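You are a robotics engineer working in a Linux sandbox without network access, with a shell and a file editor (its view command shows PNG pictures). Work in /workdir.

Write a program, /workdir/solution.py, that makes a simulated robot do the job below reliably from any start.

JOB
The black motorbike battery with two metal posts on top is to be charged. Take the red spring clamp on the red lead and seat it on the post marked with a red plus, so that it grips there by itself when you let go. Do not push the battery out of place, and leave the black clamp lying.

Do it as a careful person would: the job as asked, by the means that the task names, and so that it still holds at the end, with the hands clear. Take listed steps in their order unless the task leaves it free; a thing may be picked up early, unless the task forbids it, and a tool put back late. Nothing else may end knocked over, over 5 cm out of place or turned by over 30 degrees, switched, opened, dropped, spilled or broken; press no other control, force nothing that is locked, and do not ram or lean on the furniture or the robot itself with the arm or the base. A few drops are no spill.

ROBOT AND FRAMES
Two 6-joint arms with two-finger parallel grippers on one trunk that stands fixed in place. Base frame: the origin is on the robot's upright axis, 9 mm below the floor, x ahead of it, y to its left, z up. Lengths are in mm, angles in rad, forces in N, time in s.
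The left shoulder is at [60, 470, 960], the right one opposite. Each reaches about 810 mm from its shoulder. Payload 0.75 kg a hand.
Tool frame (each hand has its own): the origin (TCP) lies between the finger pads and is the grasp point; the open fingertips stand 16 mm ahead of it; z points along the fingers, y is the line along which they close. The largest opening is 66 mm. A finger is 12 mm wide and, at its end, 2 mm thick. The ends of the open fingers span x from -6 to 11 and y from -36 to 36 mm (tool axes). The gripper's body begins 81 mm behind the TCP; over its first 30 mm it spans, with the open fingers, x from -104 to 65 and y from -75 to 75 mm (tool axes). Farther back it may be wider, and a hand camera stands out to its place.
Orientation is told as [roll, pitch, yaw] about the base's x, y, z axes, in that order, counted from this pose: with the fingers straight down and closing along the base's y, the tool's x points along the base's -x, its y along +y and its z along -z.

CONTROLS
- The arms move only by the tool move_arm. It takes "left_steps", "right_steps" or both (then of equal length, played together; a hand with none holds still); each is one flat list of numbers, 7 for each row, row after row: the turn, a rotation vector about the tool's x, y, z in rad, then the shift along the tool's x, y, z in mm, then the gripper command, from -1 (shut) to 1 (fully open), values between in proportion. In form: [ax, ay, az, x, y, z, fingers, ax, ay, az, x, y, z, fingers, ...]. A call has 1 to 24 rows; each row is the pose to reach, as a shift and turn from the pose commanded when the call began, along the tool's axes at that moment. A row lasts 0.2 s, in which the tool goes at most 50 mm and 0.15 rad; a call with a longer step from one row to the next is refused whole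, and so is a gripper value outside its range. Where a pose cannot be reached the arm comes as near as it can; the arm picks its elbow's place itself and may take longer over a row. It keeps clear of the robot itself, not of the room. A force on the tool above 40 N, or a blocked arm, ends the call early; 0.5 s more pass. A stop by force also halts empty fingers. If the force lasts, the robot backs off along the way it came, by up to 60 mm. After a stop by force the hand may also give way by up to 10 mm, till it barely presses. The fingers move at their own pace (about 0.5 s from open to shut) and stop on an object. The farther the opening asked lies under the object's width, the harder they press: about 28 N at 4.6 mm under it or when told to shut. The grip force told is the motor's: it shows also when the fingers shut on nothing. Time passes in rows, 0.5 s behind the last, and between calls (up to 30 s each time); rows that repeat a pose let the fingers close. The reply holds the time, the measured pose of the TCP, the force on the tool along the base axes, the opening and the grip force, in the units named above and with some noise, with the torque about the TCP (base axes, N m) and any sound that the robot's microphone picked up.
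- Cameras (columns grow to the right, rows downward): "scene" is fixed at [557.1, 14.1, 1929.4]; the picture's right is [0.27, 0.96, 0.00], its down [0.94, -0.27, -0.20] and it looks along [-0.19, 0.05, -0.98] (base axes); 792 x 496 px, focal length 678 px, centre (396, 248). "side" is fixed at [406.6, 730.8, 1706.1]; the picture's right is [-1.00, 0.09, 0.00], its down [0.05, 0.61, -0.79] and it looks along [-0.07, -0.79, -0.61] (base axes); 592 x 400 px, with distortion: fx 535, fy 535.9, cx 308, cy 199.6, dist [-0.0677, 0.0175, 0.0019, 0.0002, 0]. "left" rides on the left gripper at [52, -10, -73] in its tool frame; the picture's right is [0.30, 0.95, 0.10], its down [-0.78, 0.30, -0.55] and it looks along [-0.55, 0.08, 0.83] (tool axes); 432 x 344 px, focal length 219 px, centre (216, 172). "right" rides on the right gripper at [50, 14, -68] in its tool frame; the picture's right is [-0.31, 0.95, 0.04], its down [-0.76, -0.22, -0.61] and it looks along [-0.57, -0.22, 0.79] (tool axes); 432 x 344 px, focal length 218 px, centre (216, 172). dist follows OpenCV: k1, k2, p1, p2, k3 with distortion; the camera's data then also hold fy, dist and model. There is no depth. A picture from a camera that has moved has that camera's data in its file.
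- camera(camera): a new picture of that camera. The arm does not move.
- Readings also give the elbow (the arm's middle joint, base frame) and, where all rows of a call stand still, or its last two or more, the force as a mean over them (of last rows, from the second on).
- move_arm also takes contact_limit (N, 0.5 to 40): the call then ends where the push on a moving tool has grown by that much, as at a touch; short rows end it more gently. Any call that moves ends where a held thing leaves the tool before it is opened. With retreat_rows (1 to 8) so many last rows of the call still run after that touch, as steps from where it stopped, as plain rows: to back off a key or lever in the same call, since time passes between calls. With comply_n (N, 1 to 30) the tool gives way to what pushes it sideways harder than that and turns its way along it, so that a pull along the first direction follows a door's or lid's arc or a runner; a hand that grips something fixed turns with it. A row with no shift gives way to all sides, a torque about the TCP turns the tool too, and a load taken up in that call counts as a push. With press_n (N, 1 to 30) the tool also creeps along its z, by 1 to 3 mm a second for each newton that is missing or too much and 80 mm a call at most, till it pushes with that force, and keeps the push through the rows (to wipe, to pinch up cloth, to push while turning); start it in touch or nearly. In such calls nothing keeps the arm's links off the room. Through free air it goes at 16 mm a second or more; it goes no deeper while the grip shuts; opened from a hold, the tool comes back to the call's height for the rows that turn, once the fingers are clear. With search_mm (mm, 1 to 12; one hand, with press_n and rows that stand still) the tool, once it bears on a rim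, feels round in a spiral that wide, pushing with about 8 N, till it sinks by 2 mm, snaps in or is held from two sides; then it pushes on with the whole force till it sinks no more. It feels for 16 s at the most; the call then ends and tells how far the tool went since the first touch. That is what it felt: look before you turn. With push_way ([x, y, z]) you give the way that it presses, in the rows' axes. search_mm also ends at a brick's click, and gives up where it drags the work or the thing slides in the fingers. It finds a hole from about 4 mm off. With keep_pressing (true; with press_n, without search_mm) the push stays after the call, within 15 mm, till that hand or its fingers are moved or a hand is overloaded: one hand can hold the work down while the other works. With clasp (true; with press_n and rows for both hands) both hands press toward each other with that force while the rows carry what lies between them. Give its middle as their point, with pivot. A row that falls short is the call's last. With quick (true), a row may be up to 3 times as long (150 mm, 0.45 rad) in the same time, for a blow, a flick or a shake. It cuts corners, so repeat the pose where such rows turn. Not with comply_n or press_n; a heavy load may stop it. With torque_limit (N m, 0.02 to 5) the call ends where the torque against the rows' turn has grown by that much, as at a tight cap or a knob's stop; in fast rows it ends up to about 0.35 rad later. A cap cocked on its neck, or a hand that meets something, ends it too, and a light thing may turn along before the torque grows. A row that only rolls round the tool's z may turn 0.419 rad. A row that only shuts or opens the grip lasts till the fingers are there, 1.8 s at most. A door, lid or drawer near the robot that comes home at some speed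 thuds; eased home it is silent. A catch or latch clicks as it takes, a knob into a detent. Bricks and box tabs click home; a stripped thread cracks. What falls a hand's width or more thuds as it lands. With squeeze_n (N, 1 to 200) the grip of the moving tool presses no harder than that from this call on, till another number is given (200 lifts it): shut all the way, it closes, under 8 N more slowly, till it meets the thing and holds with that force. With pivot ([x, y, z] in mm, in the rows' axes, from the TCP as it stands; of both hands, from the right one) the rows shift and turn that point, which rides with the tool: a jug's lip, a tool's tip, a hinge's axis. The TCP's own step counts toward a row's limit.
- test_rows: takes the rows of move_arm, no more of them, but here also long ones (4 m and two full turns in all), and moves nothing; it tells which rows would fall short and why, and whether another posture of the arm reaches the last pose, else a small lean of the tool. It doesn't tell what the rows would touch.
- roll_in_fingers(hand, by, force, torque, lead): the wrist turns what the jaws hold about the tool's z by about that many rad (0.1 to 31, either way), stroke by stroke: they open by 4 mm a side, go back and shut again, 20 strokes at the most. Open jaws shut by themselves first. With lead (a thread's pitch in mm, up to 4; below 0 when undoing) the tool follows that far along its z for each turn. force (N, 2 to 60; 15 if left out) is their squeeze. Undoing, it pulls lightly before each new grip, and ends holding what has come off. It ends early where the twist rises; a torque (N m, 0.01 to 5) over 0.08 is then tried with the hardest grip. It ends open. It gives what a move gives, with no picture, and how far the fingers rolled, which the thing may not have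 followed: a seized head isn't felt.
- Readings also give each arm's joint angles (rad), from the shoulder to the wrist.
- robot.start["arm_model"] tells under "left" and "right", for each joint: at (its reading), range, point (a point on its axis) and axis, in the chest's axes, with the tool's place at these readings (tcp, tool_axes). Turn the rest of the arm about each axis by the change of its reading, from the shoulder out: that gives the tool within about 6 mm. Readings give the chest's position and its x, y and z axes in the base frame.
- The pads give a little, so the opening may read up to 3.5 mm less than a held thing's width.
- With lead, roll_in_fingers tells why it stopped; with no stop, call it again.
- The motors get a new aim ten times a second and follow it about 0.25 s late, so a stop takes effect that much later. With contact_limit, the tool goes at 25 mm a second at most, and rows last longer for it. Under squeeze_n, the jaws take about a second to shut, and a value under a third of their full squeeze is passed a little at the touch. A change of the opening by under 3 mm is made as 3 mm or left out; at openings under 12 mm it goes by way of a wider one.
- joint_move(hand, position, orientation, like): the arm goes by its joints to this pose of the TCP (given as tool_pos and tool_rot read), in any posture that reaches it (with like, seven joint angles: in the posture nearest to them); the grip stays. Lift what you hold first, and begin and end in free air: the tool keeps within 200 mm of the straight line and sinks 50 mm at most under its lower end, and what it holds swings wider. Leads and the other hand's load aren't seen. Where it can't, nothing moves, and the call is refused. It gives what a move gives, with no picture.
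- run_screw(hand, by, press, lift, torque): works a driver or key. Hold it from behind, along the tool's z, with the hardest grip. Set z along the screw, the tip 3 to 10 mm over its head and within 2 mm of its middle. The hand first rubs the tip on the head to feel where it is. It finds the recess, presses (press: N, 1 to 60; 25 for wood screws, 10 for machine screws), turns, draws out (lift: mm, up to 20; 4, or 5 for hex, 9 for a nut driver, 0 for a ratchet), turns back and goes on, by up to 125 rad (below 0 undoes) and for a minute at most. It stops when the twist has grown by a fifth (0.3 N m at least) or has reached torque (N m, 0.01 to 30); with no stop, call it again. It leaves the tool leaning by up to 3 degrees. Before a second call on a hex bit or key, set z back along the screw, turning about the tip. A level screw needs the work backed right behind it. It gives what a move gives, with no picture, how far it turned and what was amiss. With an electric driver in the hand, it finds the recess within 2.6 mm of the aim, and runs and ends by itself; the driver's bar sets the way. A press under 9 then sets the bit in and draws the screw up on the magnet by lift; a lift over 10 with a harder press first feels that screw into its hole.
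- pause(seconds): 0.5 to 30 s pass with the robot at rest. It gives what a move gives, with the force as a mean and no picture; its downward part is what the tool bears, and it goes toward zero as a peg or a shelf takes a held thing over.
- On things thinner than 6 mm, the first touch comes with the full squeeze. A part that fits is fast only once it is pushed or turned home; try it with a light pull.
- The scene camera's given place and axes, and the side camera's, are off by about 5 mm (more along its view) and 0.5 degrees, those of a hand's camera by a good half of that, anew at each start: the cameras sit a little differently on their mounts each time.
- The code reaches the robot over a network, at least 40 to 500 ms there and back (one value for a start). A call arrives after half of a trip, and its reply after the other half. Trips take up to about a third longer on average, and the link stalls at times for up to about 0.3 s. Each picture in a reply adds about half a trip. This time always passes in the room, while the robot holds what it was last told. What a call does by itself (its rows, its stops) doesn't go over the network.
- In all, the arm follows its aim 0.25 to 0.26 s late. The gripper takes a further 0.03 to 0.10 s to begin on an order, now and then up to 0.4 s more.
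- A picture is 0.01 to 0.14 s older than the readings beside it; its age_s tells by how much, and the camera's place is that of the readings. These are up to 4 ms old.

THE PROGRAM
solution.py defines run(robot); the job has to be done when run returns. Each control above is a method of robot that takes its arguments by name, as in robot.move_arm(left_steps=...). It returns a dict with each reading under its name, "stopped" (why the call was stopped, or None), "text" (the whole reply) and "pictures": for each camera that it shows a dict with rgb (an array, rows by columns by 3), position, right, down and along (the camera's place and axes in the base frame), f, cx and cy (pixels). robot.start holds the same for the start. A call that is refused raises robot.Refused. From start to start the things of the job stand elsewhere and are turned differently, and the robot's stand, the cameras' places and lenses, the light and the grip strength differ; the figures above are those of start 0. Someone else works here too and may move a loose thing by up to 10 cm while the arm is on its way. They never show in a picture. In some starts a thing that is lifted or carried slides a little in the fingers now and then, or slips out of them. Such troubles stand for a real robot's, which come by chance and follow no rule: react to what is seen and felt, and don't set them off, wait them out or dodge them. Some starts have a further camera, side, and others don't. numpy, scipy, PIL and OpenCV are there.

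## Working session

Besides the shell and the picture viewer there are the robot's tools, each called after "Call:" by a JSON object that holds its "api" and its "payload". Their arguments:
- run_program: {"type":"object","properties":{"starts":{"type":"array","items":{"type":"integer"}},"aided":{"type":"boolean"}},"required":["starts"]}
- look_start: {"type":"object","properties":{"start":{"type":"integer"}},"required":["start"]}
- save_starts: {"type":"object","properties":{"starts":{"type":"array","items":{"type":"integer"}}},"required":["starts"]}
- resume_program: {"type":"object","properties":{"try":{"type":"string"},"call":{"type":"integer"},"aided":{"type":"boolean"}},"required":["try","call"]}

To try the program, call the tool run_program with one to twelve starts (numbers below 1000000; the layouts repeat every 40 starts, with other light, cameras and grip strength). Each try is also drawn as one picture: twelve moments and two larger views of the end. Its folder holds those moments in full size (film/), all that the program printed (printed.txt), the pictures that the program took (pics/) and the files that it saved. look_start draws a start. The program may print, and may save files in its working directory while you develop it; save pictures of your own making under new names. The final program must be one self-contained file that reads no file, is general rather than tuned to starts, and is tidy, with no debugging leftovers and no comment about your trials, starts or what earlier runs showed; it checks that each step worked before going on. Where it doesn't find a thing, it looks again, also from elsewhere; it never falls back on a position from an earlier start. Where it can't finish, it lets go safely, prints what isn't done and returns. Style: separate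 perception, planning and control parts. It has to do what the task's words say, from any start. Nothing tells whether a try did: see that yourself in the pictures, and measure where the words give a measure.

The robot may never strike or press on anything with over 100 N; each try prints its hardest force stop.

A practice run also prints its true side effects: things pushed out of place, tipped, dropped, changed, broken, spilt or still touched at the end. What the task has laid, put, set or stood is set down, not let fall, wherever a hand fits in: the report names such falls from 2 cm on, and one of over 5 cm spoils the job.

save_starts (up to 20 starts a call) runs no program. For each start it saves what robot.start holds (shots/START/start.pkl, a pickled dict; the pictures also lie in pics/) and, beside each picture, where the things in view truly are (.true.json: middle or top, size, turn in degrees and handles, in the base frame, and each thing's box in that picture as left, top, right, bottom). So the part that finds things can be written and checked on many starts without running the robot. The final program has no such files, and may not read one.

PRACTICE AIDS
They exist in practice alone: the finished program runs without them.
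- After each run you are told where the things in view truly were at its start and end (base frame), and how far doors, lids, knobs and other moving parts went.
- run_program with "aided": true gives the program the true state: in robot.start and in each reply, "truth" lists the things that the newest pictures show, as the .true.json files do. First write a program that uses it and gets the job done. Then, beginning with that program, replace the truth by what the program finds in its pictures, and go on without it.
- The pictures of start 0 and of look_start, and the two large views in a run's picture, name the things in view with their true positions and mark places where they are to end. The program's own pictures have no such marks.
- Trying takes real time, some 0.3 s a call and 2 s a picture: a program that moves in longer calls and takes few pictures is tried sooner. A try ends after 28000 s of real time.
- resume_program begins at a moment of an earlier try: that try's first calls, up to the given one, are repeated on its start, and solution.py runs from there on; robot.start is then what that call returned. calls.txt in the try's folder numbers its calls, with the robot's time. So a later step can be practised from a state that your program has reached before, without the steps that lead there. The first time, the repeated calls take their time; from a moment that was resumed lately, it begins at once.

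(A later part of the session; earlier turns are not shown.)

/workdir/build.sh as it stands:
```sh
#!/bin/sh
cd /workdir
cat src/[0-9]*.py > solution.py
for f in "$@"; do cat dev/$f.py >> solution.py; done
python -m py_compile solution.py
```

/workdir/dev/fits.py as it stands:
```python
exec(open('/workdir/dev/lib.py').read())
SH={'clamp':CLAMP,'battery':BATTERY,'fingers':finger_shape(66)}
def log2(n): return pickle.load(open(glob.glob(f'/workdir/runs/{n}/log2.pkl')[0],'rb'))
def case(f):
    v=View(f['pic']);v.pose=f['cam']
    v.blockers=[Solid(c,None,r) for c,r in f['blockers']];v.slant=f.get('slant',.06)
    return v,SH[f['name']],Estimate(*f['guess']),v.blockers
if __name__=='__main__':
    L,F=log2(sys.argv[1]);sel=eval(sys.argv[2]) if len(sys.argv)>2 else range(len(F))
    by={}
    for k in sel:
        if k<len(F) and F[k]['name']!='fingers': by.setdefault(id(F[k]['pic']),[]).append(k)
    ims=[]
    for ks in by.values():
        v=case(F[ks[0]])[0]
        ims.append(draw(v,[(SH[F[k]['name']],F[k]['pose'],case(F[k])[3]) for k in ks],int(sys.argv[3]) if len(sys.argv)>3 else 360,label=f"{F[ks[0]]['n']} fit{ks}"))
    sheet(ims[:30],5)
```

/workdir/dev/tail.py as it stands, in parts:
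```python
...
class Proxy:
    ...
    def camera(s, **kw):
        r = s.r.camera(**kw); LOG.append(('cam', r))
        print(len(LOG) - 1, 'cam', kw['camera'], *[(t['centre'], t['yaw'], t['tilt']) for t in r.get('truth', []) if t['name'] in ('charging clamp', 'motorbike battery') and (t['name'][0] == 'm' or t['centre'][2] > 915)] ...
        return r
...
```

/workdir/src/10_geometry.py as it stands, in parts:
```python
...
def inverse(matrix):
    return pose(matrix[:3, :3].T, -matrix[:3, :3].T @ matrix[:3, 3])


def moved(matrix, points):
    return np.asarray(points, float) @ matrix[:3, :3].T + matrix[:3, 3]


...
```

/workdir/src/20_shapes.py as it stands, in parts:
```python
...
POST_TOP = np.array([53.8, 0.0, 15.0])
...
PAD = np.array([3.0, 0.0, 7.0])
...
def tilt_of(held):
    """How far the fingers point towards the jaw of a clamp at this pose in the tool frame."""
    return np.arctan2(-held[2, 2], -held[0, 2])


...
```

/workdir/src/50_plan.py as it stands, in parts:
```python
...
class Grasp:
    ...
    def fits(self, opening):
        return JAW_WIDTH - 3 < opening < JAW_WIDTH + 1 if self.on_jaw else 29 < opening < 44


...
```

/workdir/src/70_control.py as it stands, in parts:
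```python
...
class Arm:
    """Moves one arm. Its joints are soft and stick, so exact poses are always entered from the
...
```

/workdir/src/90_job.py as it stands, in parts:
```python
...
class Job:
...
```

Call:
{"api": "run_program", "payload": {"starts": [23,24,25,26,27,28,29]}}

```text
start 23: the program ran to its end; ended at 107 s after 45 calls; force stops 0; side effects: none; picture: runs/034_start23/film.png
truly, at the start (base frame, mm): charging clamp middle [514.0, 160.0, 891.0], turned -93.0 degrees; motorbike battery middle [591.0, -104.0, 952.0], turned -172.0 degrees; battery pack middle [528.0, -236.0, 910.0], turned -97.0 degrees; charging clamp middle [521.0, 280.0, 891.0], turned -93.0 degrees
truly, at the end (base frame, mm): charging clamp middle [538.0, -112.0, 1063.0], turned -116.0 degrees; motorbike battery middle [591.0, -104.0, 952.0], turned -172.0 degrees; clean spark plug middle [550.0, -393.0, 893.0], turned -22.0 degrees; charging clamp middle [521.0, 280.0, 891.0], turned -93.0 degrees; sooty spark plug middle [606.0, -547.0, 893.0], turned 17.0 degrees; battery pack middle [528.0, -236.0, 910.0], turned -97.0 degrees
truly, parts that move: charger mode dial turns from 0 (shut) to 90 (open) degrees: 0 at the start, 0 to 0 on the way, 0 at the end; battery charger switch turns from 0 (shut) to 90 (open) degrees: 0 at the start, 0 to 0 on the way, 0 at the end; electrics bench first drawer slides from 0 (shut) to 440 (open) mm: 0 at the start, 0 to 0 on the way, 0 at the end; electrics bench second drawer slides from 0 (shut) to 440 (open) mm: 0 at the start, 0 to 0 on the way, 0 at the end; electrics bench third drawer slides from 0 (shut) to 440 (open) mm: 0 at the start, 0 to 0 on the way, 0 at the end; tool pack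 charger switch turns from 0 (shut) to 90 (open) degrees: 0 at the start, 0 to 0 on the way, 0 at the end
The red clamp grips the plus post.

start 24: the program ran to its end; ended at 91 s after 42 calls; force stops 0; side effects: none; picture: runs/034_start24/film.png
truly, at the start (base frame, mm): charging clamp middle [432.0, 98.0, 892.0], turned -94.0 degrees; motorbike battery middle [497.0, -88.0, 953.0], turned 94.0 degrees; battery pack middle [419.0, -290.0, 911.0], turned -47.0 degrees; charging clamp middle [441.0, 217.0, 892.0], turned -94.0 degrees; battery pack middle [562.0, -313.0, 911.0], turned -67.0 degrees; clean spark plug middle [451.0, -459.0, 894.0], turned -8.0 degrees; red charging lead middle [599.0, 47.0, 888.0]; black charging lead middle [548.0, 271.0, 888.0]; tool pack charger switch middle [684.0, -237.0, 942.0], turned to 0.0 degrees (shut 0.0, open 90.0)
truly, at the end (base frame, mm): charging clamp middle [494.0, -34.0, 1064.0], turned -112.0 degrees; motorbike battery middle [497.0, -88.0, 953.0], turned 94.0 degrees; clean spark plug middle [451.0, -459.0, 894.0], turned -8.0 degrees; battery pack middle [419.0, -290.0, 911.0], turned -47.0 degrees; sooty spark plug middle [512.0, -611.0, 894.0], turned 16.0 degrees; charging clamp middle [441.0, 217.0, 892.0], turned -94.0 degrees; battery pack middle [562.0, -313.0, 911.0], turned -67.0 degrees; black charging lead middle [548.0, 271.0, 888.0]
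truly, parts that move: tool pack charger switch turns from 0 (shut) to 90 (open) degrees: 0 at the start, 0 to 0 on the way, 0 at the end; battery charger switch turns from 0 (shut) to 90 (open) degrees: 0 at the start, 0 to 0 on the way, 0 at the end; charger mode dial turns from 0 (shut) to 90 (open) degrees: 0 at the start, 0 to 0 on the way, 0 at the end; electrics bench first drawer slides from 0 (shut) to 440 (open) mm: 0 at the start, 0 to 0 on the way, 0 at the end; electrics bench second drawer slides from 0 (shut) to 440 (open) mm: 0 at the start, 0 to 0 on the way, 0 at the end; electrics bench third drawer slides from 0 (shut) to 440 (open) mm: 0 at the start, 0 to 0 on the way, 0 at the end
The red clamp grips the plus post.

start 25: the program ran to its end; ended at 81 s after 43 calls; force stops 0; side effects: none; picture: runs/034_start25/film.png
truly, at the start (base frame, mm): charging clamp middle [527.0, -426.0, 885.0], turned -138.0 degrees; motorbike battery middle [396.0, -598.0, 945.0], turned -43.0 degrees; charging clamp middle [616.0, -346.0, 885.0], turned -138.0 degrees
truly, at the end (base frame, mm): charging clamp middle [436.0, -635.0, 1057.0], turned -67.0 degrees; motorbike battery middle [396.0, -598.0, 945.0], turned -43.0 degrees; red charging lead middle [534.0, -612.0, 964.0]; battery pack middle [253.0, -696.0, 903.0], turned 178.0 degrees; battery pack middle [315.0, -806.0, 903.0], turned -172.0 degrees; charging clamp middle [616.0, -346.0, 885.0], turned -138.0 degrees
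truly, parts that move: charger mode dial turns from 0 (shut) to 90 (open) degrees: 0 at the start, 0 to 0 on the way, 0 at the end; battery charger switch turns from 0 (shut) to 90 (open) degrees: 0 at the start, 0 to 0 on the way, 0 at the end; electrics bench first drawer slides from 0 (shut) to 440 (open) mm: 0 at the start, 0 to 0 on the way, 0 at the end; electrics bench second drawer slides from 0 (shut) to 440 (open) mm: 0 at the start, 0 to 0 on the way, 0 at the end; tool pack charger switch turns from 0 (shut) to 90 (open) degrees: 0 at the start, 0 to 0 on the way, 0 at the end; electrics bench third drawer slides from 0 (shut) to 440 (open) mm: 33.5 at the start, 33.5 to 33.5 on the way, 33.5 at the end
The red clamp grips the plus post.

start 26: the program ran to its end; ended at 92 s after 42 calls; force stops 0; side effects: none; picture: runs/034_start26/film.png
truly, at the start (base frame, mm): charging clamp middle [447.0, 74.0, 895.0], turned -96.0 degrees; motorbike battery middle [493.0, -32.0, 956.0], turned 158.0 degrees; charging clamp middle [459.0, 194.0, 895.0], turned -96.0 degrees; battery pack middle [435.0, -312.0, 914.0], turned -88.0 degrees
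truly, at the end (base frame, mm): charging clamp middle [443.0, -11.0, 1067.0], turned -115.0 degrees; motorbike battery middle [493.0, -32.0, 956.0], turned 158.0 degrees; clean spark plug middle [422.0, -542.0, 897.0], turned 57.0 degrees; battery pack middle [435.0, -312.0, 914.0], turned -88.0 degrees; battery pack middle [569.0, -332.0, 914.0], turned -58.0 degrees; sooty spark plug middle [535.0, -659.0, 897.0], turned -20.0 degrees; charging clamp middle [459.0, 194.0, 895.0], turned -96.0 degrees
truly, parts that move: charger mode dial turns from 0 (shut) to 90 (open) degrees: 0 at the start, 0 to 0 on the way, 0 at the end; battery charger switch turns from 0 (shut) to 90 (open) degrees: 0 at the start, 0 to 0 on the way, 0 at the end; electrics bench first drawer slides from 0 (shut) to 440 (open) mm: 29.2 at the start, 29.2 to 29.2 on the way, 29.2 at the end; electrics bench second drawer slides from 0 (shut) to 440 (open) mm: 0 at the start, 0 to 0 on the way, 0 at the end; tool pack charger switch turns from 0 (shut) to 90 (open) degrees: 0 at the start, 0 to 0 on the way, 0 at the end; electrics bench third drawer slides from 0 (shut) to 440 (open) mm: 0 at the start, 0 to 0 on the way, 0 at the end
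The red clamp grips the plus post.

start 27: the program ran to its end; ended at 99 s after 39 calls; force stops 0; side effects: none; picture: runs/034_start27/film.png
truly, at the start (base frame, mm): charging clamp middle [416.0, 105.0, 882.0], turned -94.0 degrees; motorbike battery middle [403.0, -51.0, 942.0], turned 163.0 degrees; charging clamp middle [424.0, 225.0, 882.0], turned -94.0 degrees; battery pack middle [414.0, -294.0, 900.0], turned -123.0 degrees; screwdriver middle [367.0, 58.0, 746.0], turned -92.0 degrees; red charging lead middle [590.0, 49.0, 878.0]; battery pack middle [535.0, -307.0, 900.0], turned -102.0 degrees
truly, at the end (base frame, mm): charging clamp middle [352.0, -36.0, 1053.0], turned -127.0 degrees; motorbike battery middle [403.0, -51.0, 942.0], turned 163.0 degrees; battery pack middle [414.0, -294.0, 900.0], turned -123.0 degrees; sooty spark plug middle [449.0, -588.0, 883.0], turned 55.0 degrees; clean spark plug middle [508.0, -490.0, 883.0], turned -23.0 degrees; hand brush middle [487.0, 742.0, 913.0], turned -99.0 degrees; battery pack middle [535.0, -307.0, 900.0], turned -102.0 degrees; charging clamp middle [424.0, 225.0, 882.0], turned -94.0 degrees
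truly, parts that move: electrics bench first drawer slides from 0 (shut) to 440 (open) mm: 68.8 at the start, 68.8 to 68.8 on the way, 68.8 at the end; charger mode dial turns from 0 (shut) to 90 (open) degrees: 0 at the start, 0 to 0 on the way, 0 at the end; battery charger switch turns from 0 (shut) to 90 (open) degrees: 0 at the start, 0 to 0 on the way, 0 at the end; electrics bench second drawer slides from 0 (shut) to 440 (open) mm: 70.2 at the start, 70.2 to 70.2 on the way, 70.2 at the end; tool pack charger switch turns from 0 (shut) to 90 (open) degrees: 0 at the start, 0 to 0 on the way, 0 at the end
The red clamp grips the plus post.

start 28: the program ran to its end; ended at 81 s after 41 calls; force stops 0; side effects: none; picture: runs/034_start28/film.png
truly, at the start (base frame, mm): charging clamp middle [453.0, 231.0, 880.0], turned -97.0 degrees; motorbike battery middle [417.0, 110.0, 940.0], turned -91.0 degrees; sooty spark plug middle [499.0, -480.0, 881.0], turned 13.0 degrees; clean spark plug middle [439.0, -319.0, 881.0], turned -44.0 degrees; charging clamp middle [467.0, 350.0, 880.0], turned -97.0 degrees; tail lamp bulb middle [427.0, -733.0, 883.0], turned -37.0 degrees; spark plug tester switch middle [644.0, -482.0, 929.0], turned to 0.0 degrees (shut 0.0, open 90.0); battery pack middle [423.0, -164.0, 898.0], turned -46.0 degrees; spark plug tester test button middle [638.0, -562.0, 912.0], slid to -0.0 (shut 0.0, open 5.0); screwdriver middle [425.0, 184.0, 743.0], turned -95.0 degrees
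truly, at the end (base frame, mm): charging clamp middle [417.0, 56.0, 1052.0], turned -109.0 degrees; motorbike battery middle [417.0, 110.0, 940.0], turned -91.0 degrees; sooty spark plug middle [499.0, -480.0, 881.0], turned 13.0 degrees; clean spark plug middle [439.0, -319.0, 881.0], turned -44.0 degrees; charging clamp middle [467.0, 350.0, 880.0], turned -97.0 degrees; tail lamp bulb middle [427.0, -733.0, 883.0], turned -37.0 degrees; spark plug tester switch middle [644.0, -482.0, 929.0], turned to 0.0 degrees (shut 0.0, open 90.0); battery pack middle [423.0, -164.0, 898.0], turned -46.0 degrees; spark plug tester test button middle [638.0, -562.0, 912.0], slid to -0.0 (shut 0.0, open 5.0); black charging lead middle [592.0, 390.0, 876.0]
truly, parts that move: spark plug tester switch turns from 0 (shut) to 90 (open) degrees: 0 at the start, 0 to 0 on the way, 0 at the end; spark plug tester test button slides from 0 (shut) to 5 (open) mm: -0 at the start, -0 to -0 on the way, -0 at the end; charger mode dial turns from 0 (shut) to 90 (open) degrees: 0 at the start, 0 to 0 on the way, 0 at the end; battery charger switch turns from 0 (shut) to 90 (open) degrees: 0 at the start, 0 to 0 on the way, 0 at the end; electrics bench first drawer slides from 0 (shut) to 440 (open) mm: 45.1 at the start, 45.1 to 45.1 on the way, 45.1 at the end; electrics bench second drawer slides from 0 (shut) to 440 (open) mm: 0 at the start, 0 to 0 on the way, 0 at the end; electrics bench third drawer slides from 0 (shut) to 440 (open) mm: 0 at the start, 0 to 0 on the way, 0 at the end; tool pack charger switch turns from 0 (shut) to 90 (open) degrees: 0 at the start, 0 to 0 on the way, 0 at the end
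The red clamp grips the plus post.

start 29: the program ran to its end; ended at 887 s after 397 calls; force stops 0; side effects: none; picture: runs/034_start29/film.png
truly, at the start (base frame, mm): charging clamp middle [532.0, -422.0, 891.0], turned -129.0 degrees; motorbike battery middle [514.0, -673.0, 954.0], turned -64.0 degrees
truly, at the end (base frame, mm): charging clamp middle [537.0, -719.0, 1063.0], turned -76.0 degrees; motorbike battery middle [514.0, -670.0, 952.0], turned -65.0 degrees; battery pack middle [311.0, -733.0, 910.0], turned -125.0 degrees; red charging lead middle [618.0, -633.0, 976.0]; charging clamp middle [607.0, -328.0, 891.0], turned -129.0 degrees
truly, parts that move: charger mode dial turns from 0 (shut) to 90 (open) degrees: 0 at the start, 0 to 0 on the way, 0 at the end; electrics bench first drawer slides from 0 (shut) to 440 (open) mm: 58.9 at the start, 58.9 to 58.9 on the way, 58.9 at the end; battery charger switch turns from 0 (shut) to 90 (open) degrees: 0 at the start, 0 to 0 on the way, 0 at the end; electrics bench second drawer slides from 0 (shut) to 440 (open) mm: 32.8 at the start, 32.8 to 32.8 on the way, 32.8 at the end; tool pack charger switch turns from 0 (shut) to 90 (open) degrees: 0 at the start, 0 to 0 on the way, 0 at the end; electrics bench third drawer slides from 0 (shut) to 440 (open) mm: 0 at the start, 0 to 0 on the way, 0 at the end; spark plug tester hood turns from 0 (shut) to 100 (open) degrees: -0 at the start, -0 to -0 on the way, -0 at the end; spark plug tester switch turns from 0 (shut) to 90 (open) degrees: 0 at the start, 0 to 0 on the way, 0 at the end
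Setback: the clamp has shifted too far between the fingers.
Setback: the clamp has shifted too far between the fingers.
Setback: the clamp has shifted too far between the fingers.
Setback: the clamp has shifted too far between the fingers.
The red clamp grips the plus post.
```

```bash
cd /workdir && for d in runs/034*; do echo $d; cut -c1-200 $d/printed.txt; done
```

```text
runs/034_start23
The red clamp grips the plus post.
runs/034_start24
The red clamp grips the plus post.
runs/034_start25
The red clamp grips the plus post.
runs/034_start26
The red clamp grips the plus post.
runs/034_start27
The red clamp grips the plus post.
runs/034_start28
The red clamp grips the plus post.
runs/034_start29
Setback: the clamp has shifted too far between the fingers.
Setback: the clamp has shifted too far between the fingers.
Setback: the clamp has shifted too far between the fingers.
Setback: the clamp has shifted too far between the fingers.
The red clamp grips the plus post.
```

View /workdir/runs/034_start29/film.png

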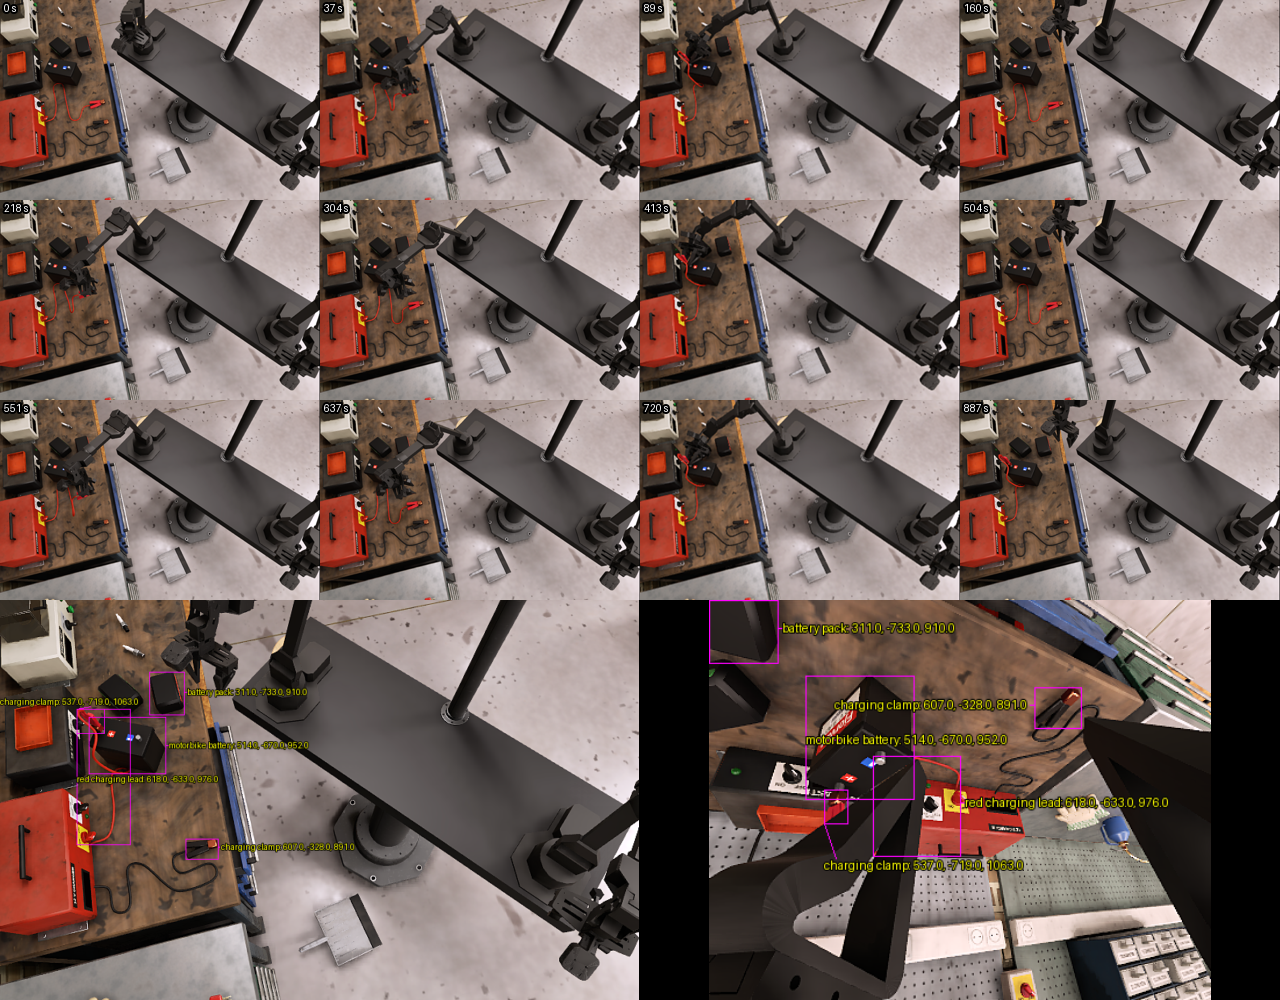

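```bash
cd /workdir && head -5 runs/034_start29/calls.txt | cut -c1-200; ls runs/034_start29/pics | grep png | head -40 | tr '\n' ' '; cat > dev/one.py <<'EOF'
Job.ATTEMPTS = 2
EOF
./build.sh tail one
```

```text
1 3.0 s move_arm
2 3.4 s camera
3 5.2 s camera
4 10.8 s move_arm
5 11.1 s camera
000_left.png 000_right.png 000_scene.png 000_side.png 002_scene.png 003_scene.png 006_right.png 007_scene.png 008_side.png 010_right.png 011_scene.png 012_side.png 016_right.png 018_right.png 021_right.png 024_right.png 027_scene.png 028_right.png 031_right.png 033_right.png 036_right.png 038_right.png 041_right.png 052_right.png 054_right.png 066_right.png 067_right.png 094_scene.png 095_scene.png 097_right.png 098_scene.png 099_side.png 101_right.png 102_scene.png 103_side.png 106_right.png 109_right.png 111_right.png 114_right.png 118_right.png 
```

Call:
{"api": "run_program", "payload": {"starts": [29], "aided": true}}

```text
start 29: the program ran to its end; ended at 324 s after 143 calls; force stops 0; side effects: none; picture: runs/035_start29/film.png
truly, at the start (base frame, mm): charging clamp middle [532.0, -422.0, 891.0], turned -129.0 degrees; motorbike battery middle [514.0, -673.0, 954.0], turned -64.0 degrees
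truly, at the end (base frame, mm): charging clamp middle [531.0, -725.0, 1065.0], turned -69.0 degrees; motorbike battery middle [514.0, -673.0, 954.0], turned -64.0 degrees; battery pack middle [311.0, -733.0, 910.0], turned -125.0 degrees; red charging lead middle [610.0, -639.0, 971.0]; charging clamp middle [607.0, -328.0, 891.0], turned -129.0 degrees
truly, parts that move: charger mode dial turns from 0 (shut) to 90 (open) degrees: 0 at the start, 0 to 0 on the way, 0 at the end; electrics bench first drawer slides from 0 (shut) to 440 (open) mm: 58.9 at the start, 58.9 to 58.9 on the way, 58.9 at the end; battery charger switch turns from 0 (shut) to 90 (open) degrees: 0 at the start, 0 to 0 on the way, 0 at the end; electrics bench second drawer slides from 0 (shut) to 440 (open) mm: 32.8 at the start, 32.8 to 32.8 on the way, 32.8 at the end; tool pack charger switch turns from 0 (shut) to 90 (open) degrees: 0 at the start, 0 to 0 on the way, 0 at the end; electrics bench third drawer slides from 0 (shut) to 440 (open) mm: 0 at the start, 0 to 0 on the way, 0 at the end; spark plug tester hood turns from 0 (shut) to 100 (open) degrees: -0 at the start, -0 to -0 on the way, -0 at the end; spark plug tester switch turns from 0 (shut) to 90 (open) degrees: 0 at the start, 0 to 0 on the way, 0 at the end
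```

```bash
cd /workdir && export OMP_NUM_THREADS=1 OPENBLAS_NUM_THREADS=1 && cat > dev/held.py <<'EOF'
exec(open('/workdir/dev/fits.py').read().split("if __name__")[0])
L,F=log2(sys.argv[1]);lo,hi=(int(x) for x in sys.argv[2:4])
class R: pass
r=R();r.start=L[0][1];A={s:Arm(r,s) for s in('left','right')}
txt={int(l.split()[0]):l.strip() for l in open(glob.glob(f'/workdir/runs/{sys.argv[1]}/printed.txt')[0]) if l[0].isdigit()}
for n in range(lo,min(hi+1,len(L))):
    if L[n][0]=='move': print(txt[n][:150]);continue
    cam=list(L[n][1]['pictures'])[0];o=''
    for name in ('clamp','battery'):
        fs=[f for f in F if f['n']==n and f['name']==name]
        if fs and cam in A:
            f=max(fs,key=lambda f:f['support'][0]);h=A[cam].camera.mount@inverse(f['cam'])@f['pose']
            o+=f"  tilt {tilt_of(h):.2f} pad {moved(inverse(h),PAD).round(1)}" if name=='clamp' else f"  post {moved(h,POST_TOP).round(1)}"
            o+=f" Q{f['support'][0]:.2f}"
    t=[(t['centre'],t['tilt']) for t in L[n][1].get('truth',[]) if t['name']=='charging clamp' and t['centre'][2]>915]
    print(n,' ',cam,o,*t)
EOF
python dev/held.py 035_start29 18 62; grep Setback runs/035_start29/printed.txt
```

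```text
18 r pick_up>lift 31.6 [500.2, -408.9, 1047.6] e,w 1.04 1.614 F [15.8, 2.1, 2.5] gap 21.0
19   scene  ([525.0, -425.0, 1047.0], 82)
20   right   tilt 0.33 pad [ 2.5 -0.1 10. ] Q0.66 ([525.0, -425.0, 1047.0], 82)
21 r find_post>travel 38.3 [466.5, -698.3, 1109.0] e,w 1.42 1.009 F [1.2, -1.3, 7.0] gap 21.0
22   right   tilt 0.23 pad [ 2.4 -0.1 10.1] Q0.78  post [ 20.4 -30.1 104. ] Q0.93 ([493.0, -699.0, 1131.0], 31)
23 r line_up>settle 42.2 [477.7, -724.4, 1059.5] e,w 1.6 0.798 F [1.6, -0.9, 6.3] gap 21.0
24   right   tilt 0.23 pad [ 2.4 -0.  10. ] Q0.81  post [ 5.6  3.2 65.8] Q0.88 ([500.0, -729.0, 1087.0], 21)
25 r line_up>settle 46.4 [514.1, -720.4, 1046.8] e,w 1.58 0.705 F [-0.5, 1.9, 2.6] gap 21.0
26   right   tilt 0.23 pad [ 2.4 -0.1 10. ] Q0.81  post [17.4  2.2 28.7] Q0.92 ([534.0, -727.0, 1076.0], 16)
27 r line_up>settle 50.4 [521.8, -716.9, 1051.1] e,w 1.67 0.7 F [2.0, -1.7, 5.4] gap 21.0
28   right   tilt 0.23 pad [ 2.4 -0.1  9.7] Q0.79  post [30.4  2.2 18.6] Q0.75 ([536.0, -727.0, 1085.0], 6)
29 r line_up>settle 54.3 [519.2, -716.2, 1051.5] e,w 1.74 0.775 F [2.5, -1.3, 6.3] gap 21.0
30   right   tilt 0.24 pad [ 2.4 -0.1  9.8] Q0.79  post [33.5  4.2 18.9] Q0.83 ([528.0, -729.0, 1088.0], 3)
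31 r line_up>settle 58.3 [521.3, -713.1, 1052.4] e,w 1.73 0.789 F [3.4, -0.2, 5.0] gap 21.0
32   right   tilt 0.24 pad [ 2.4 -0.1  9.8] Q0.80  post [34.8  0.6 16.9] Q0.84 ([531.0, -726.0, 1089.0], 3)
33 r push_on>settle 61.8 [520.7, -712.5, 1033.8] e,w 1.76 0.803 F [2.5, -0.2, 6.3] gap 21.0
34 r push_on>press 64.5 [521.1, -713.5, 1028.0] e,w 1.77 0.803 F [-3.83, 2.17, 12.47] gap 21.0
35 r push_on>press 66.9 [521.3, -713.7, 1027.6] e,w 1.77 0.805 F [-4.2, 3.05, 19.8] gap 21.0
36 r push_on>press 69.3 [521.2, -714.0, 1027.3] e,w 1.77 0.801 F [-2.06, 1.75, 28.01] gap 21.0
37 r push_on>press 71.5 [521.6, -714.2, 1025.2] e,w 1.77 0.789 F [-2.28, 1.4, 33.4] gap 21.0
38 r push_on>press 73.1 [521.6, -714.2, 1025.1] e,w 1.77 0.789 F [-2.37, 1.26, 36.82] gap 21.0
39 r push_on>press 78.0 [521.0, -713.5, 1026.5] e,w 1.77 0.805 F [0.64, 0.22, 4.57] gap 21.0
40 r line_up>settle 81.6 [521.9, -711.2, 1048.0] e,w 1.66 0.742 F [2.2, -2.2, 5.9] gap 21.0
41   right   tilt 0.25 pad [ 2.2 -0.1  7.5] Q0.78  post [27.5 -4.1 18. ] Q0.94 ([536.0, -721.0, 1084.0], 5)
42 r line_up>settle 85.5 [520.2, -717.0, 1051.6] e,w 1.73 0.768 F [3.3, -1.3, 4.7] gap 21.0
43   right   tilt 0.20 pad [ 2.4 -0.1 11.2] Q0.82  post [33.5  4.3 18.7] Q0.83 ([531.0, -729.0, 1086.0], 2)
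44 r line_up>settle 89.5 [520.4, -713.1, 1051.4] e,w 1.75 0.824 F [3.5, -0.5, 6.3] gap 21.0
45   right   tilt 0.20 pad [ 2.4 -0.  11.3] Q0.79  post [34.6  1.6 16.9] Q0.85 ([529.0, -726.0, 1087.0], 3)
46 r push_on>settle 93.0 [519.7, -711.7, 1034.8] e,w 1.78 0.836 F [2.6, -1.4, 6.1] gap 21.0
47 r push_on>settle 96.2 [517.8, -710.3, 1035.4] e,w 1.79 0.846 F [2.6, -1.2, 5.7] gap 21.0
48 r push_on>settle 99.5 [517.9, -711.7, 1035.0] e,w 1.79 0.84 F [3.2, -1.1, 5.3] gap 21.0
49 r push_on>press 102.1 [518.1, -712.3, 1028.9] e,w 1.79 0.846 F [-2.13, 1.46, 13.54] gap 21.0
50 r push_on>press 104.5 [518.6, -712.8, 1028.5] e,w 1.79 0.841 F [-4.18, 3.54, 18.79] gap 21.0
51 r push_on>press 106.9 [518.9, -713.1, 1028.0] e,w 1.79 0.838 F [-2.66, 0.33, 29.68] gap 21.0
52 r push_on>press 108.9 [519.2, -713.5, 1026.1] e,w 1.79 0.826 F [-4.51, 2.33, 32.73] gap 21.0
53 r push_on>press 110.5 [519.2, -713.5, 1025.6] e,w 1.79 0.822 F [-0.64, -0.83, 35.35] gap 21.0
54 r push_on>press 115.2 [518.2, -712.6, 1026.8] e,w 1.79 0.836 F [0.43, 0.2, 3.23] gap 21.0
55 r line_up>settle 118.8 [520.0, -710.8, 1047.7] e,w 1.67 0.749 F [2.2, -1.6, 5.4] gap 21.0
56   right   tilt 0.21 pad [ 1.8 -0.1  8.4] Q0.77  post [26.7 -4.5 19.9] Q0.94 ([535.0, -721.0, 1083.0], 7)
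57 r line_up>settle 122.7 [523.2, -715.8, 1051.4] e,w 1.74 0.785 F [3.1, -0.8, 5.3] gap 21.0
58   right   tilt 0.21 pad [ 1.8 -0.1  8.6] Q0.78  post [34.5  4.1 14.9] Q0.84 ([532.0, -729.0, 1089.0], 3)
59 r line_up>settle 126.7 [522.1, -712.2, 1052.1] e,w 1.73 0.824 F [2.8, -1.0, 5.7] gap 21.0
60   right   tilt 0.21 pad [ 1.8 -0.1  8.6] Q0.79  post [35.2  0.3 15.7] Q0.84 ([531.0, -726.0, 1090.0], 3)
61 r push_on>settle 130.2 [525.0, -712.3, 1032.9] e,w 1.75 0.831 F [3.8, -1.1, 6.0] gap 21.0
62 r push_on>press 132.8 [524.3, -713.1, 1027.5] e,w 1.76 0.841 F [2.37, -0.5, 12.79] gap 21.0
Setback: the clamp has shifted too far between the fingers.
```

```bash
cd /workdir && export OMP_NUM_THREADS=1 OPENBLAS_NUM_THREADS=1 && python dev/held.py 035_start29 63 140 | grep -v 'touch_down\|take_hold\|park\|approach\|scene\|side\|line_up' | cut -c1-150; cat dev/seat.py; cat dev/t_push.py | head -40
```

```text
63 r push_on>press 135.2 [524.4, -713.7, 1026.1] e,w 1.76 0.84 F [0.87, -1.59, 21.64] gap 21.0
64 r push_on>press 137.7 [525.0, -713.8, 1025.4] e,w 1.76 0.836 F [1.77, 0.05, 27.6] gap 21.0
65 r push_on>press 139.9 [524.9, -714.2, 1023.5] e,w 1.76 0.827 F [-0.47, 1.04, 34.47] gap 21.0
66 r push_on>press 144.7 [524.0, -713.0, 1024.1] e,w 1.77 0.838 F [5.24, -2.51, 3.75] gap 21.0
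68   right   tilt 0.21 pad [ 1.4 -0.1  5.7] Q0.78  post [26.  -4.5 17.8] Q0.95 ([536.0, -721.0, 1084.0], 6)
70   right   tilt 0.22 pad [ 1.5 -0.1  6. ] Q0.80  post [34.4  3.8 16.6] Q0.88 ([530.0, -729.0, 1092.0], 3)
72   right   tilt 0.22 pad [ 1.5 -0.1  6. ] Q0.75  post [35.9  0.3 15.8] Q0.82 ([531.0, -726.0, 1094.0], 3)
73 r push_on>settle 159.6 [521.9, -715.3, 1028.7] e,w 1.76 0.833 F [2.4, 1.0, 3.2] gap 21.0
74 r push_on>press 162.2 [522.2, -714.8, 1024.9] e,w 1.76 0.838 F [2.87, -1.49, 14.11] gap 21.0
75 r push_on>press 164.7 [522.4, -714.5, 1023.3] e,w 1.76 0.838 F [-1.15, 1.73, 18.41] gap 21.0
76 r push_on>press 167.1 [522.4, -714.8, 1022.5] e,w 1.76 0.834 F [-3.87, 6.39, 25.97] gap 21.0
77 r push_on>press 169.3 [521.9, -714.9, 1012.7] e,w 1.77 0.819 F [0.77, 0.33, 30.82] gap 20.8
78 r push_on>press 174.2 [521.0, -713.6, 1014.5] e,w 1.77 0.843 F [-0.9, 3.67, -2.33] gap 20.8
80   right   tilt 0.26 pad [ 3.2 -0.1 -4.5] Q0.83 ([537.0, -719.0, 1097.0], 5)
81   right   tilt 0.26 pad [ 3.5 -0.1 -4.7] Q0.82 ([537.0, -719.0, 1097.0], 5)
82 r put_down>travel 187.5 [530.6, -441.7, 1030.2] e,w 1.12 1.491 F [-19.4, 3.7, -6.7] gap 20.8
83 r put_down>travel 190.3 [505.1, -400.0, 998.7] e,w 0.88 1.805 F [-21.95, -1.41, -7.0] gap 20.8
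98 r put_down>let_go>set_opening 218.2 [511.4, -396.6, 896.5] e,w 1.12 1.477 F [9.93, 2.61, 14.39] gap 40.9
99 r put_down>let_go 221.4 [524.7, -409.6, 976.9] e,w 0.84 1.766 F [-19.0, -0.2, -7.0] gap 41.8
104   right   tilt 0.31 pad [156.3  16.7 -16.8] Q0.87
109   right   tilt 0.32 pad [74.6  5.6 13.7] Q0.80
111   right   tilt 0.33 pad [26.2  2.2 11.3] Q0.88
113   right   tilt 0.31 pad [1.4 0.1 9. ] Q0.87
115 r pick_up>lift 250.9 [518.2, -408.2, 906.3] e,w 0.97 1.628 F [-14.2, -0.1, -5.2] gap 21.0
116   right   tilt 0.30 pad [ 0.8 -0.1  9. ] Q0.83
117 r pick_up>lift 253.8 [513.2, -409.1, 1045.7] e,w 0.97 1.632 F [19.8, 1.8, 4.8] gap 21.0
118   right   tilt 0.16 pad [-0.7  0.2  8.7] Q0.62 ([539.0, -426.0, 1046.0], 82)
119 r draw_slack>travel 262.4 [498.3, -598.2, 1208.2] e,w 0.81 1.991 F [-11.48, 10.16, -4.37] gap 21.0
120 r attempt>draw_slack 266.6 [457.6, -566.2, 1297.7] e,w 0.68 1.991 F [-0.2, 0.5, -8.1] gap 21.0
121 r attempt>draw_slack 268.6 [495.7, -599.1, 1212.4] e,w 0.81 1.995 F [3.6, -1.2, 4.9] gap 21.0
122 r draw_slack>travel 274.9 [514.7, -412.6, 1046.0] e,w 0.96 1.634 F [19.75, 0.09, 4.41] gap 21.0
124   right   tilt 0.16 pad [-2.3  0.3  7.9] Q0.62 ([542.0, -432.0, 1042.0], 89)
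125 r find_post>travel 282.0 [465.3, -726.0, 1101.4] e,w 1.19 1.325 F [1.7, -0.3, 6.4] gap 21.0
126   right   tilt 0.17 pad [-1.7  0.1  8. ] Q0.77  post [ 21.2 -22.3 102.4] Q0.95 ([491.0, -720.0, 1131.0], 32)
128   right   tilt 0.17 pad [-1.6  0.2  7.8] Q0.76  post [-1.7  4.  62. ] Q0.86 ([505.0, -739.0, 1082.0], 22)
130   right   tilt 0.18 pad [-1.5  0.2  8.1] Q0.75  post [17.9  2.7 22.7] Q0.91 ([540.0, -724.0, 1077.0], 18)
132   right   tilt 0.17 pad [-1.5  0.   7.5] Q0.73  post [27.9  2.7 15.9] Q0.90 ([540.0, -724.0, 1085.0], 8)
134   right   tilt 0.17 pad [-1.4  0.1  7.4] Q0.83  post [37.   3.1 13.2] Q0.85 ([531.0, -728.0, 1093.0], 4)
135 r push_on>settle 301.4 [523.9, -714.9, 1027.9] e,w 1.52 1.19 F [0.2, 0.4, 2.7] gap 21.0
136 r push_on>press 304.0 [524.6, -714.9, 1022.0] e,w 1.52 1.192 F [-6.54, 7.98, 11.36] gap 21.0
137 r push_on>press 306.5 [524.9, -714.6, 1020.8] e,w 1.52 1.19 F [-10.08, 9.43, 19.27] gap 21.0  snap
138 r push_on>press 309.7 [524.7, -713.8, 1021.6] e,w 1.52 1.192 F [-7.4, 6.36, 3.75] gap 21.0
139 r release>let_go>set_opening 311.5 [524.8, -713.9, 1021.3] e,w 1.52 1.192 F [-6.01, 6.16, 2.78] gap 65.7
140 r release>let_go 314.1 [463.6, -742.6, 1038.1] e,w 1.56 1.337 F [10.0, -13.7, -3.6] gap 65.7
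exec(open('/workdir/dev/fits.py').read().split("if __name__")[0])
for run in sys.argv[1:]:
    L,F=log2(run);print('==',run)
    for line in open(f'/workdir/runs/{run}/printed.txt'):
        w=line.split()
        if len(w)>2 and w[1]=='cam':
            T=L[int(w[0])][1].get('truth',[]);b=[t for t in T if t['name'][:5]=='motor'];c=[t for t in T if t['name']=='charging clamp' and t['tilt']<12]
            if b and c:
                b,c=b[0],c[0];a=np.radians(b['yaw']);p=np.add(b['centre'],(54*np.cos(a),54*np.sin(a),111));a=np.radians(c['yaw']+90)
                print('   ',w[0],'true(x to hand,y,z)',(turn(Z*(a+np.pi)).T@(c['centre']-p)).round(1),'tilt',c['tilt'])
        elif w and w[0] in('AT','RESULT','Setback:') or line.startswith('seat miss'): print(line.strip()[:110])
        elif line.startswith('held tip'): print('      ',line.strip())
        elif line.startswith('hover'): print(held[:50],line[:10])
    print()
exec(open('/workdir/dev/fits.py').read().split("if __name__")[0])
for run in sys.argv[1:]:
    L,F=log2(run);print('==',run);last=None;k=0
    for line in open(f'/workdir/runs/{run}/printed.txt'):
        w=line.split()
        if len(w)>3 and w[2] in('push_on>settle','push_on>press'):
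            r=L[int(w[0])][1];h={'l':'left','r':'right'}[w[1]];K=Kinematics(L[0][1],h);T=TP(r,h);q=K.joints(T)
            if w[2][-1]=='e': q0,T0,k=q,T,0;continue
            k+=1
            if k in(1,3) and np.linalg.norm(r.get(h+'_mean force'))>8:
                Rw=turn(-Z*q[0]);J=K.jacobian(q0)[:3]
                print(w[0],k,'rad,tan,z',(Rw@(T-T0)[:3,3]).round(1),'dq',((q-q0)*1000).round(0).astype(int),'tan by joint',((Rw@J)[1]*(q-q0)).round(1)[[0,3,4]],'F',(Rw@r[h+'_mean force']).round(0))
```

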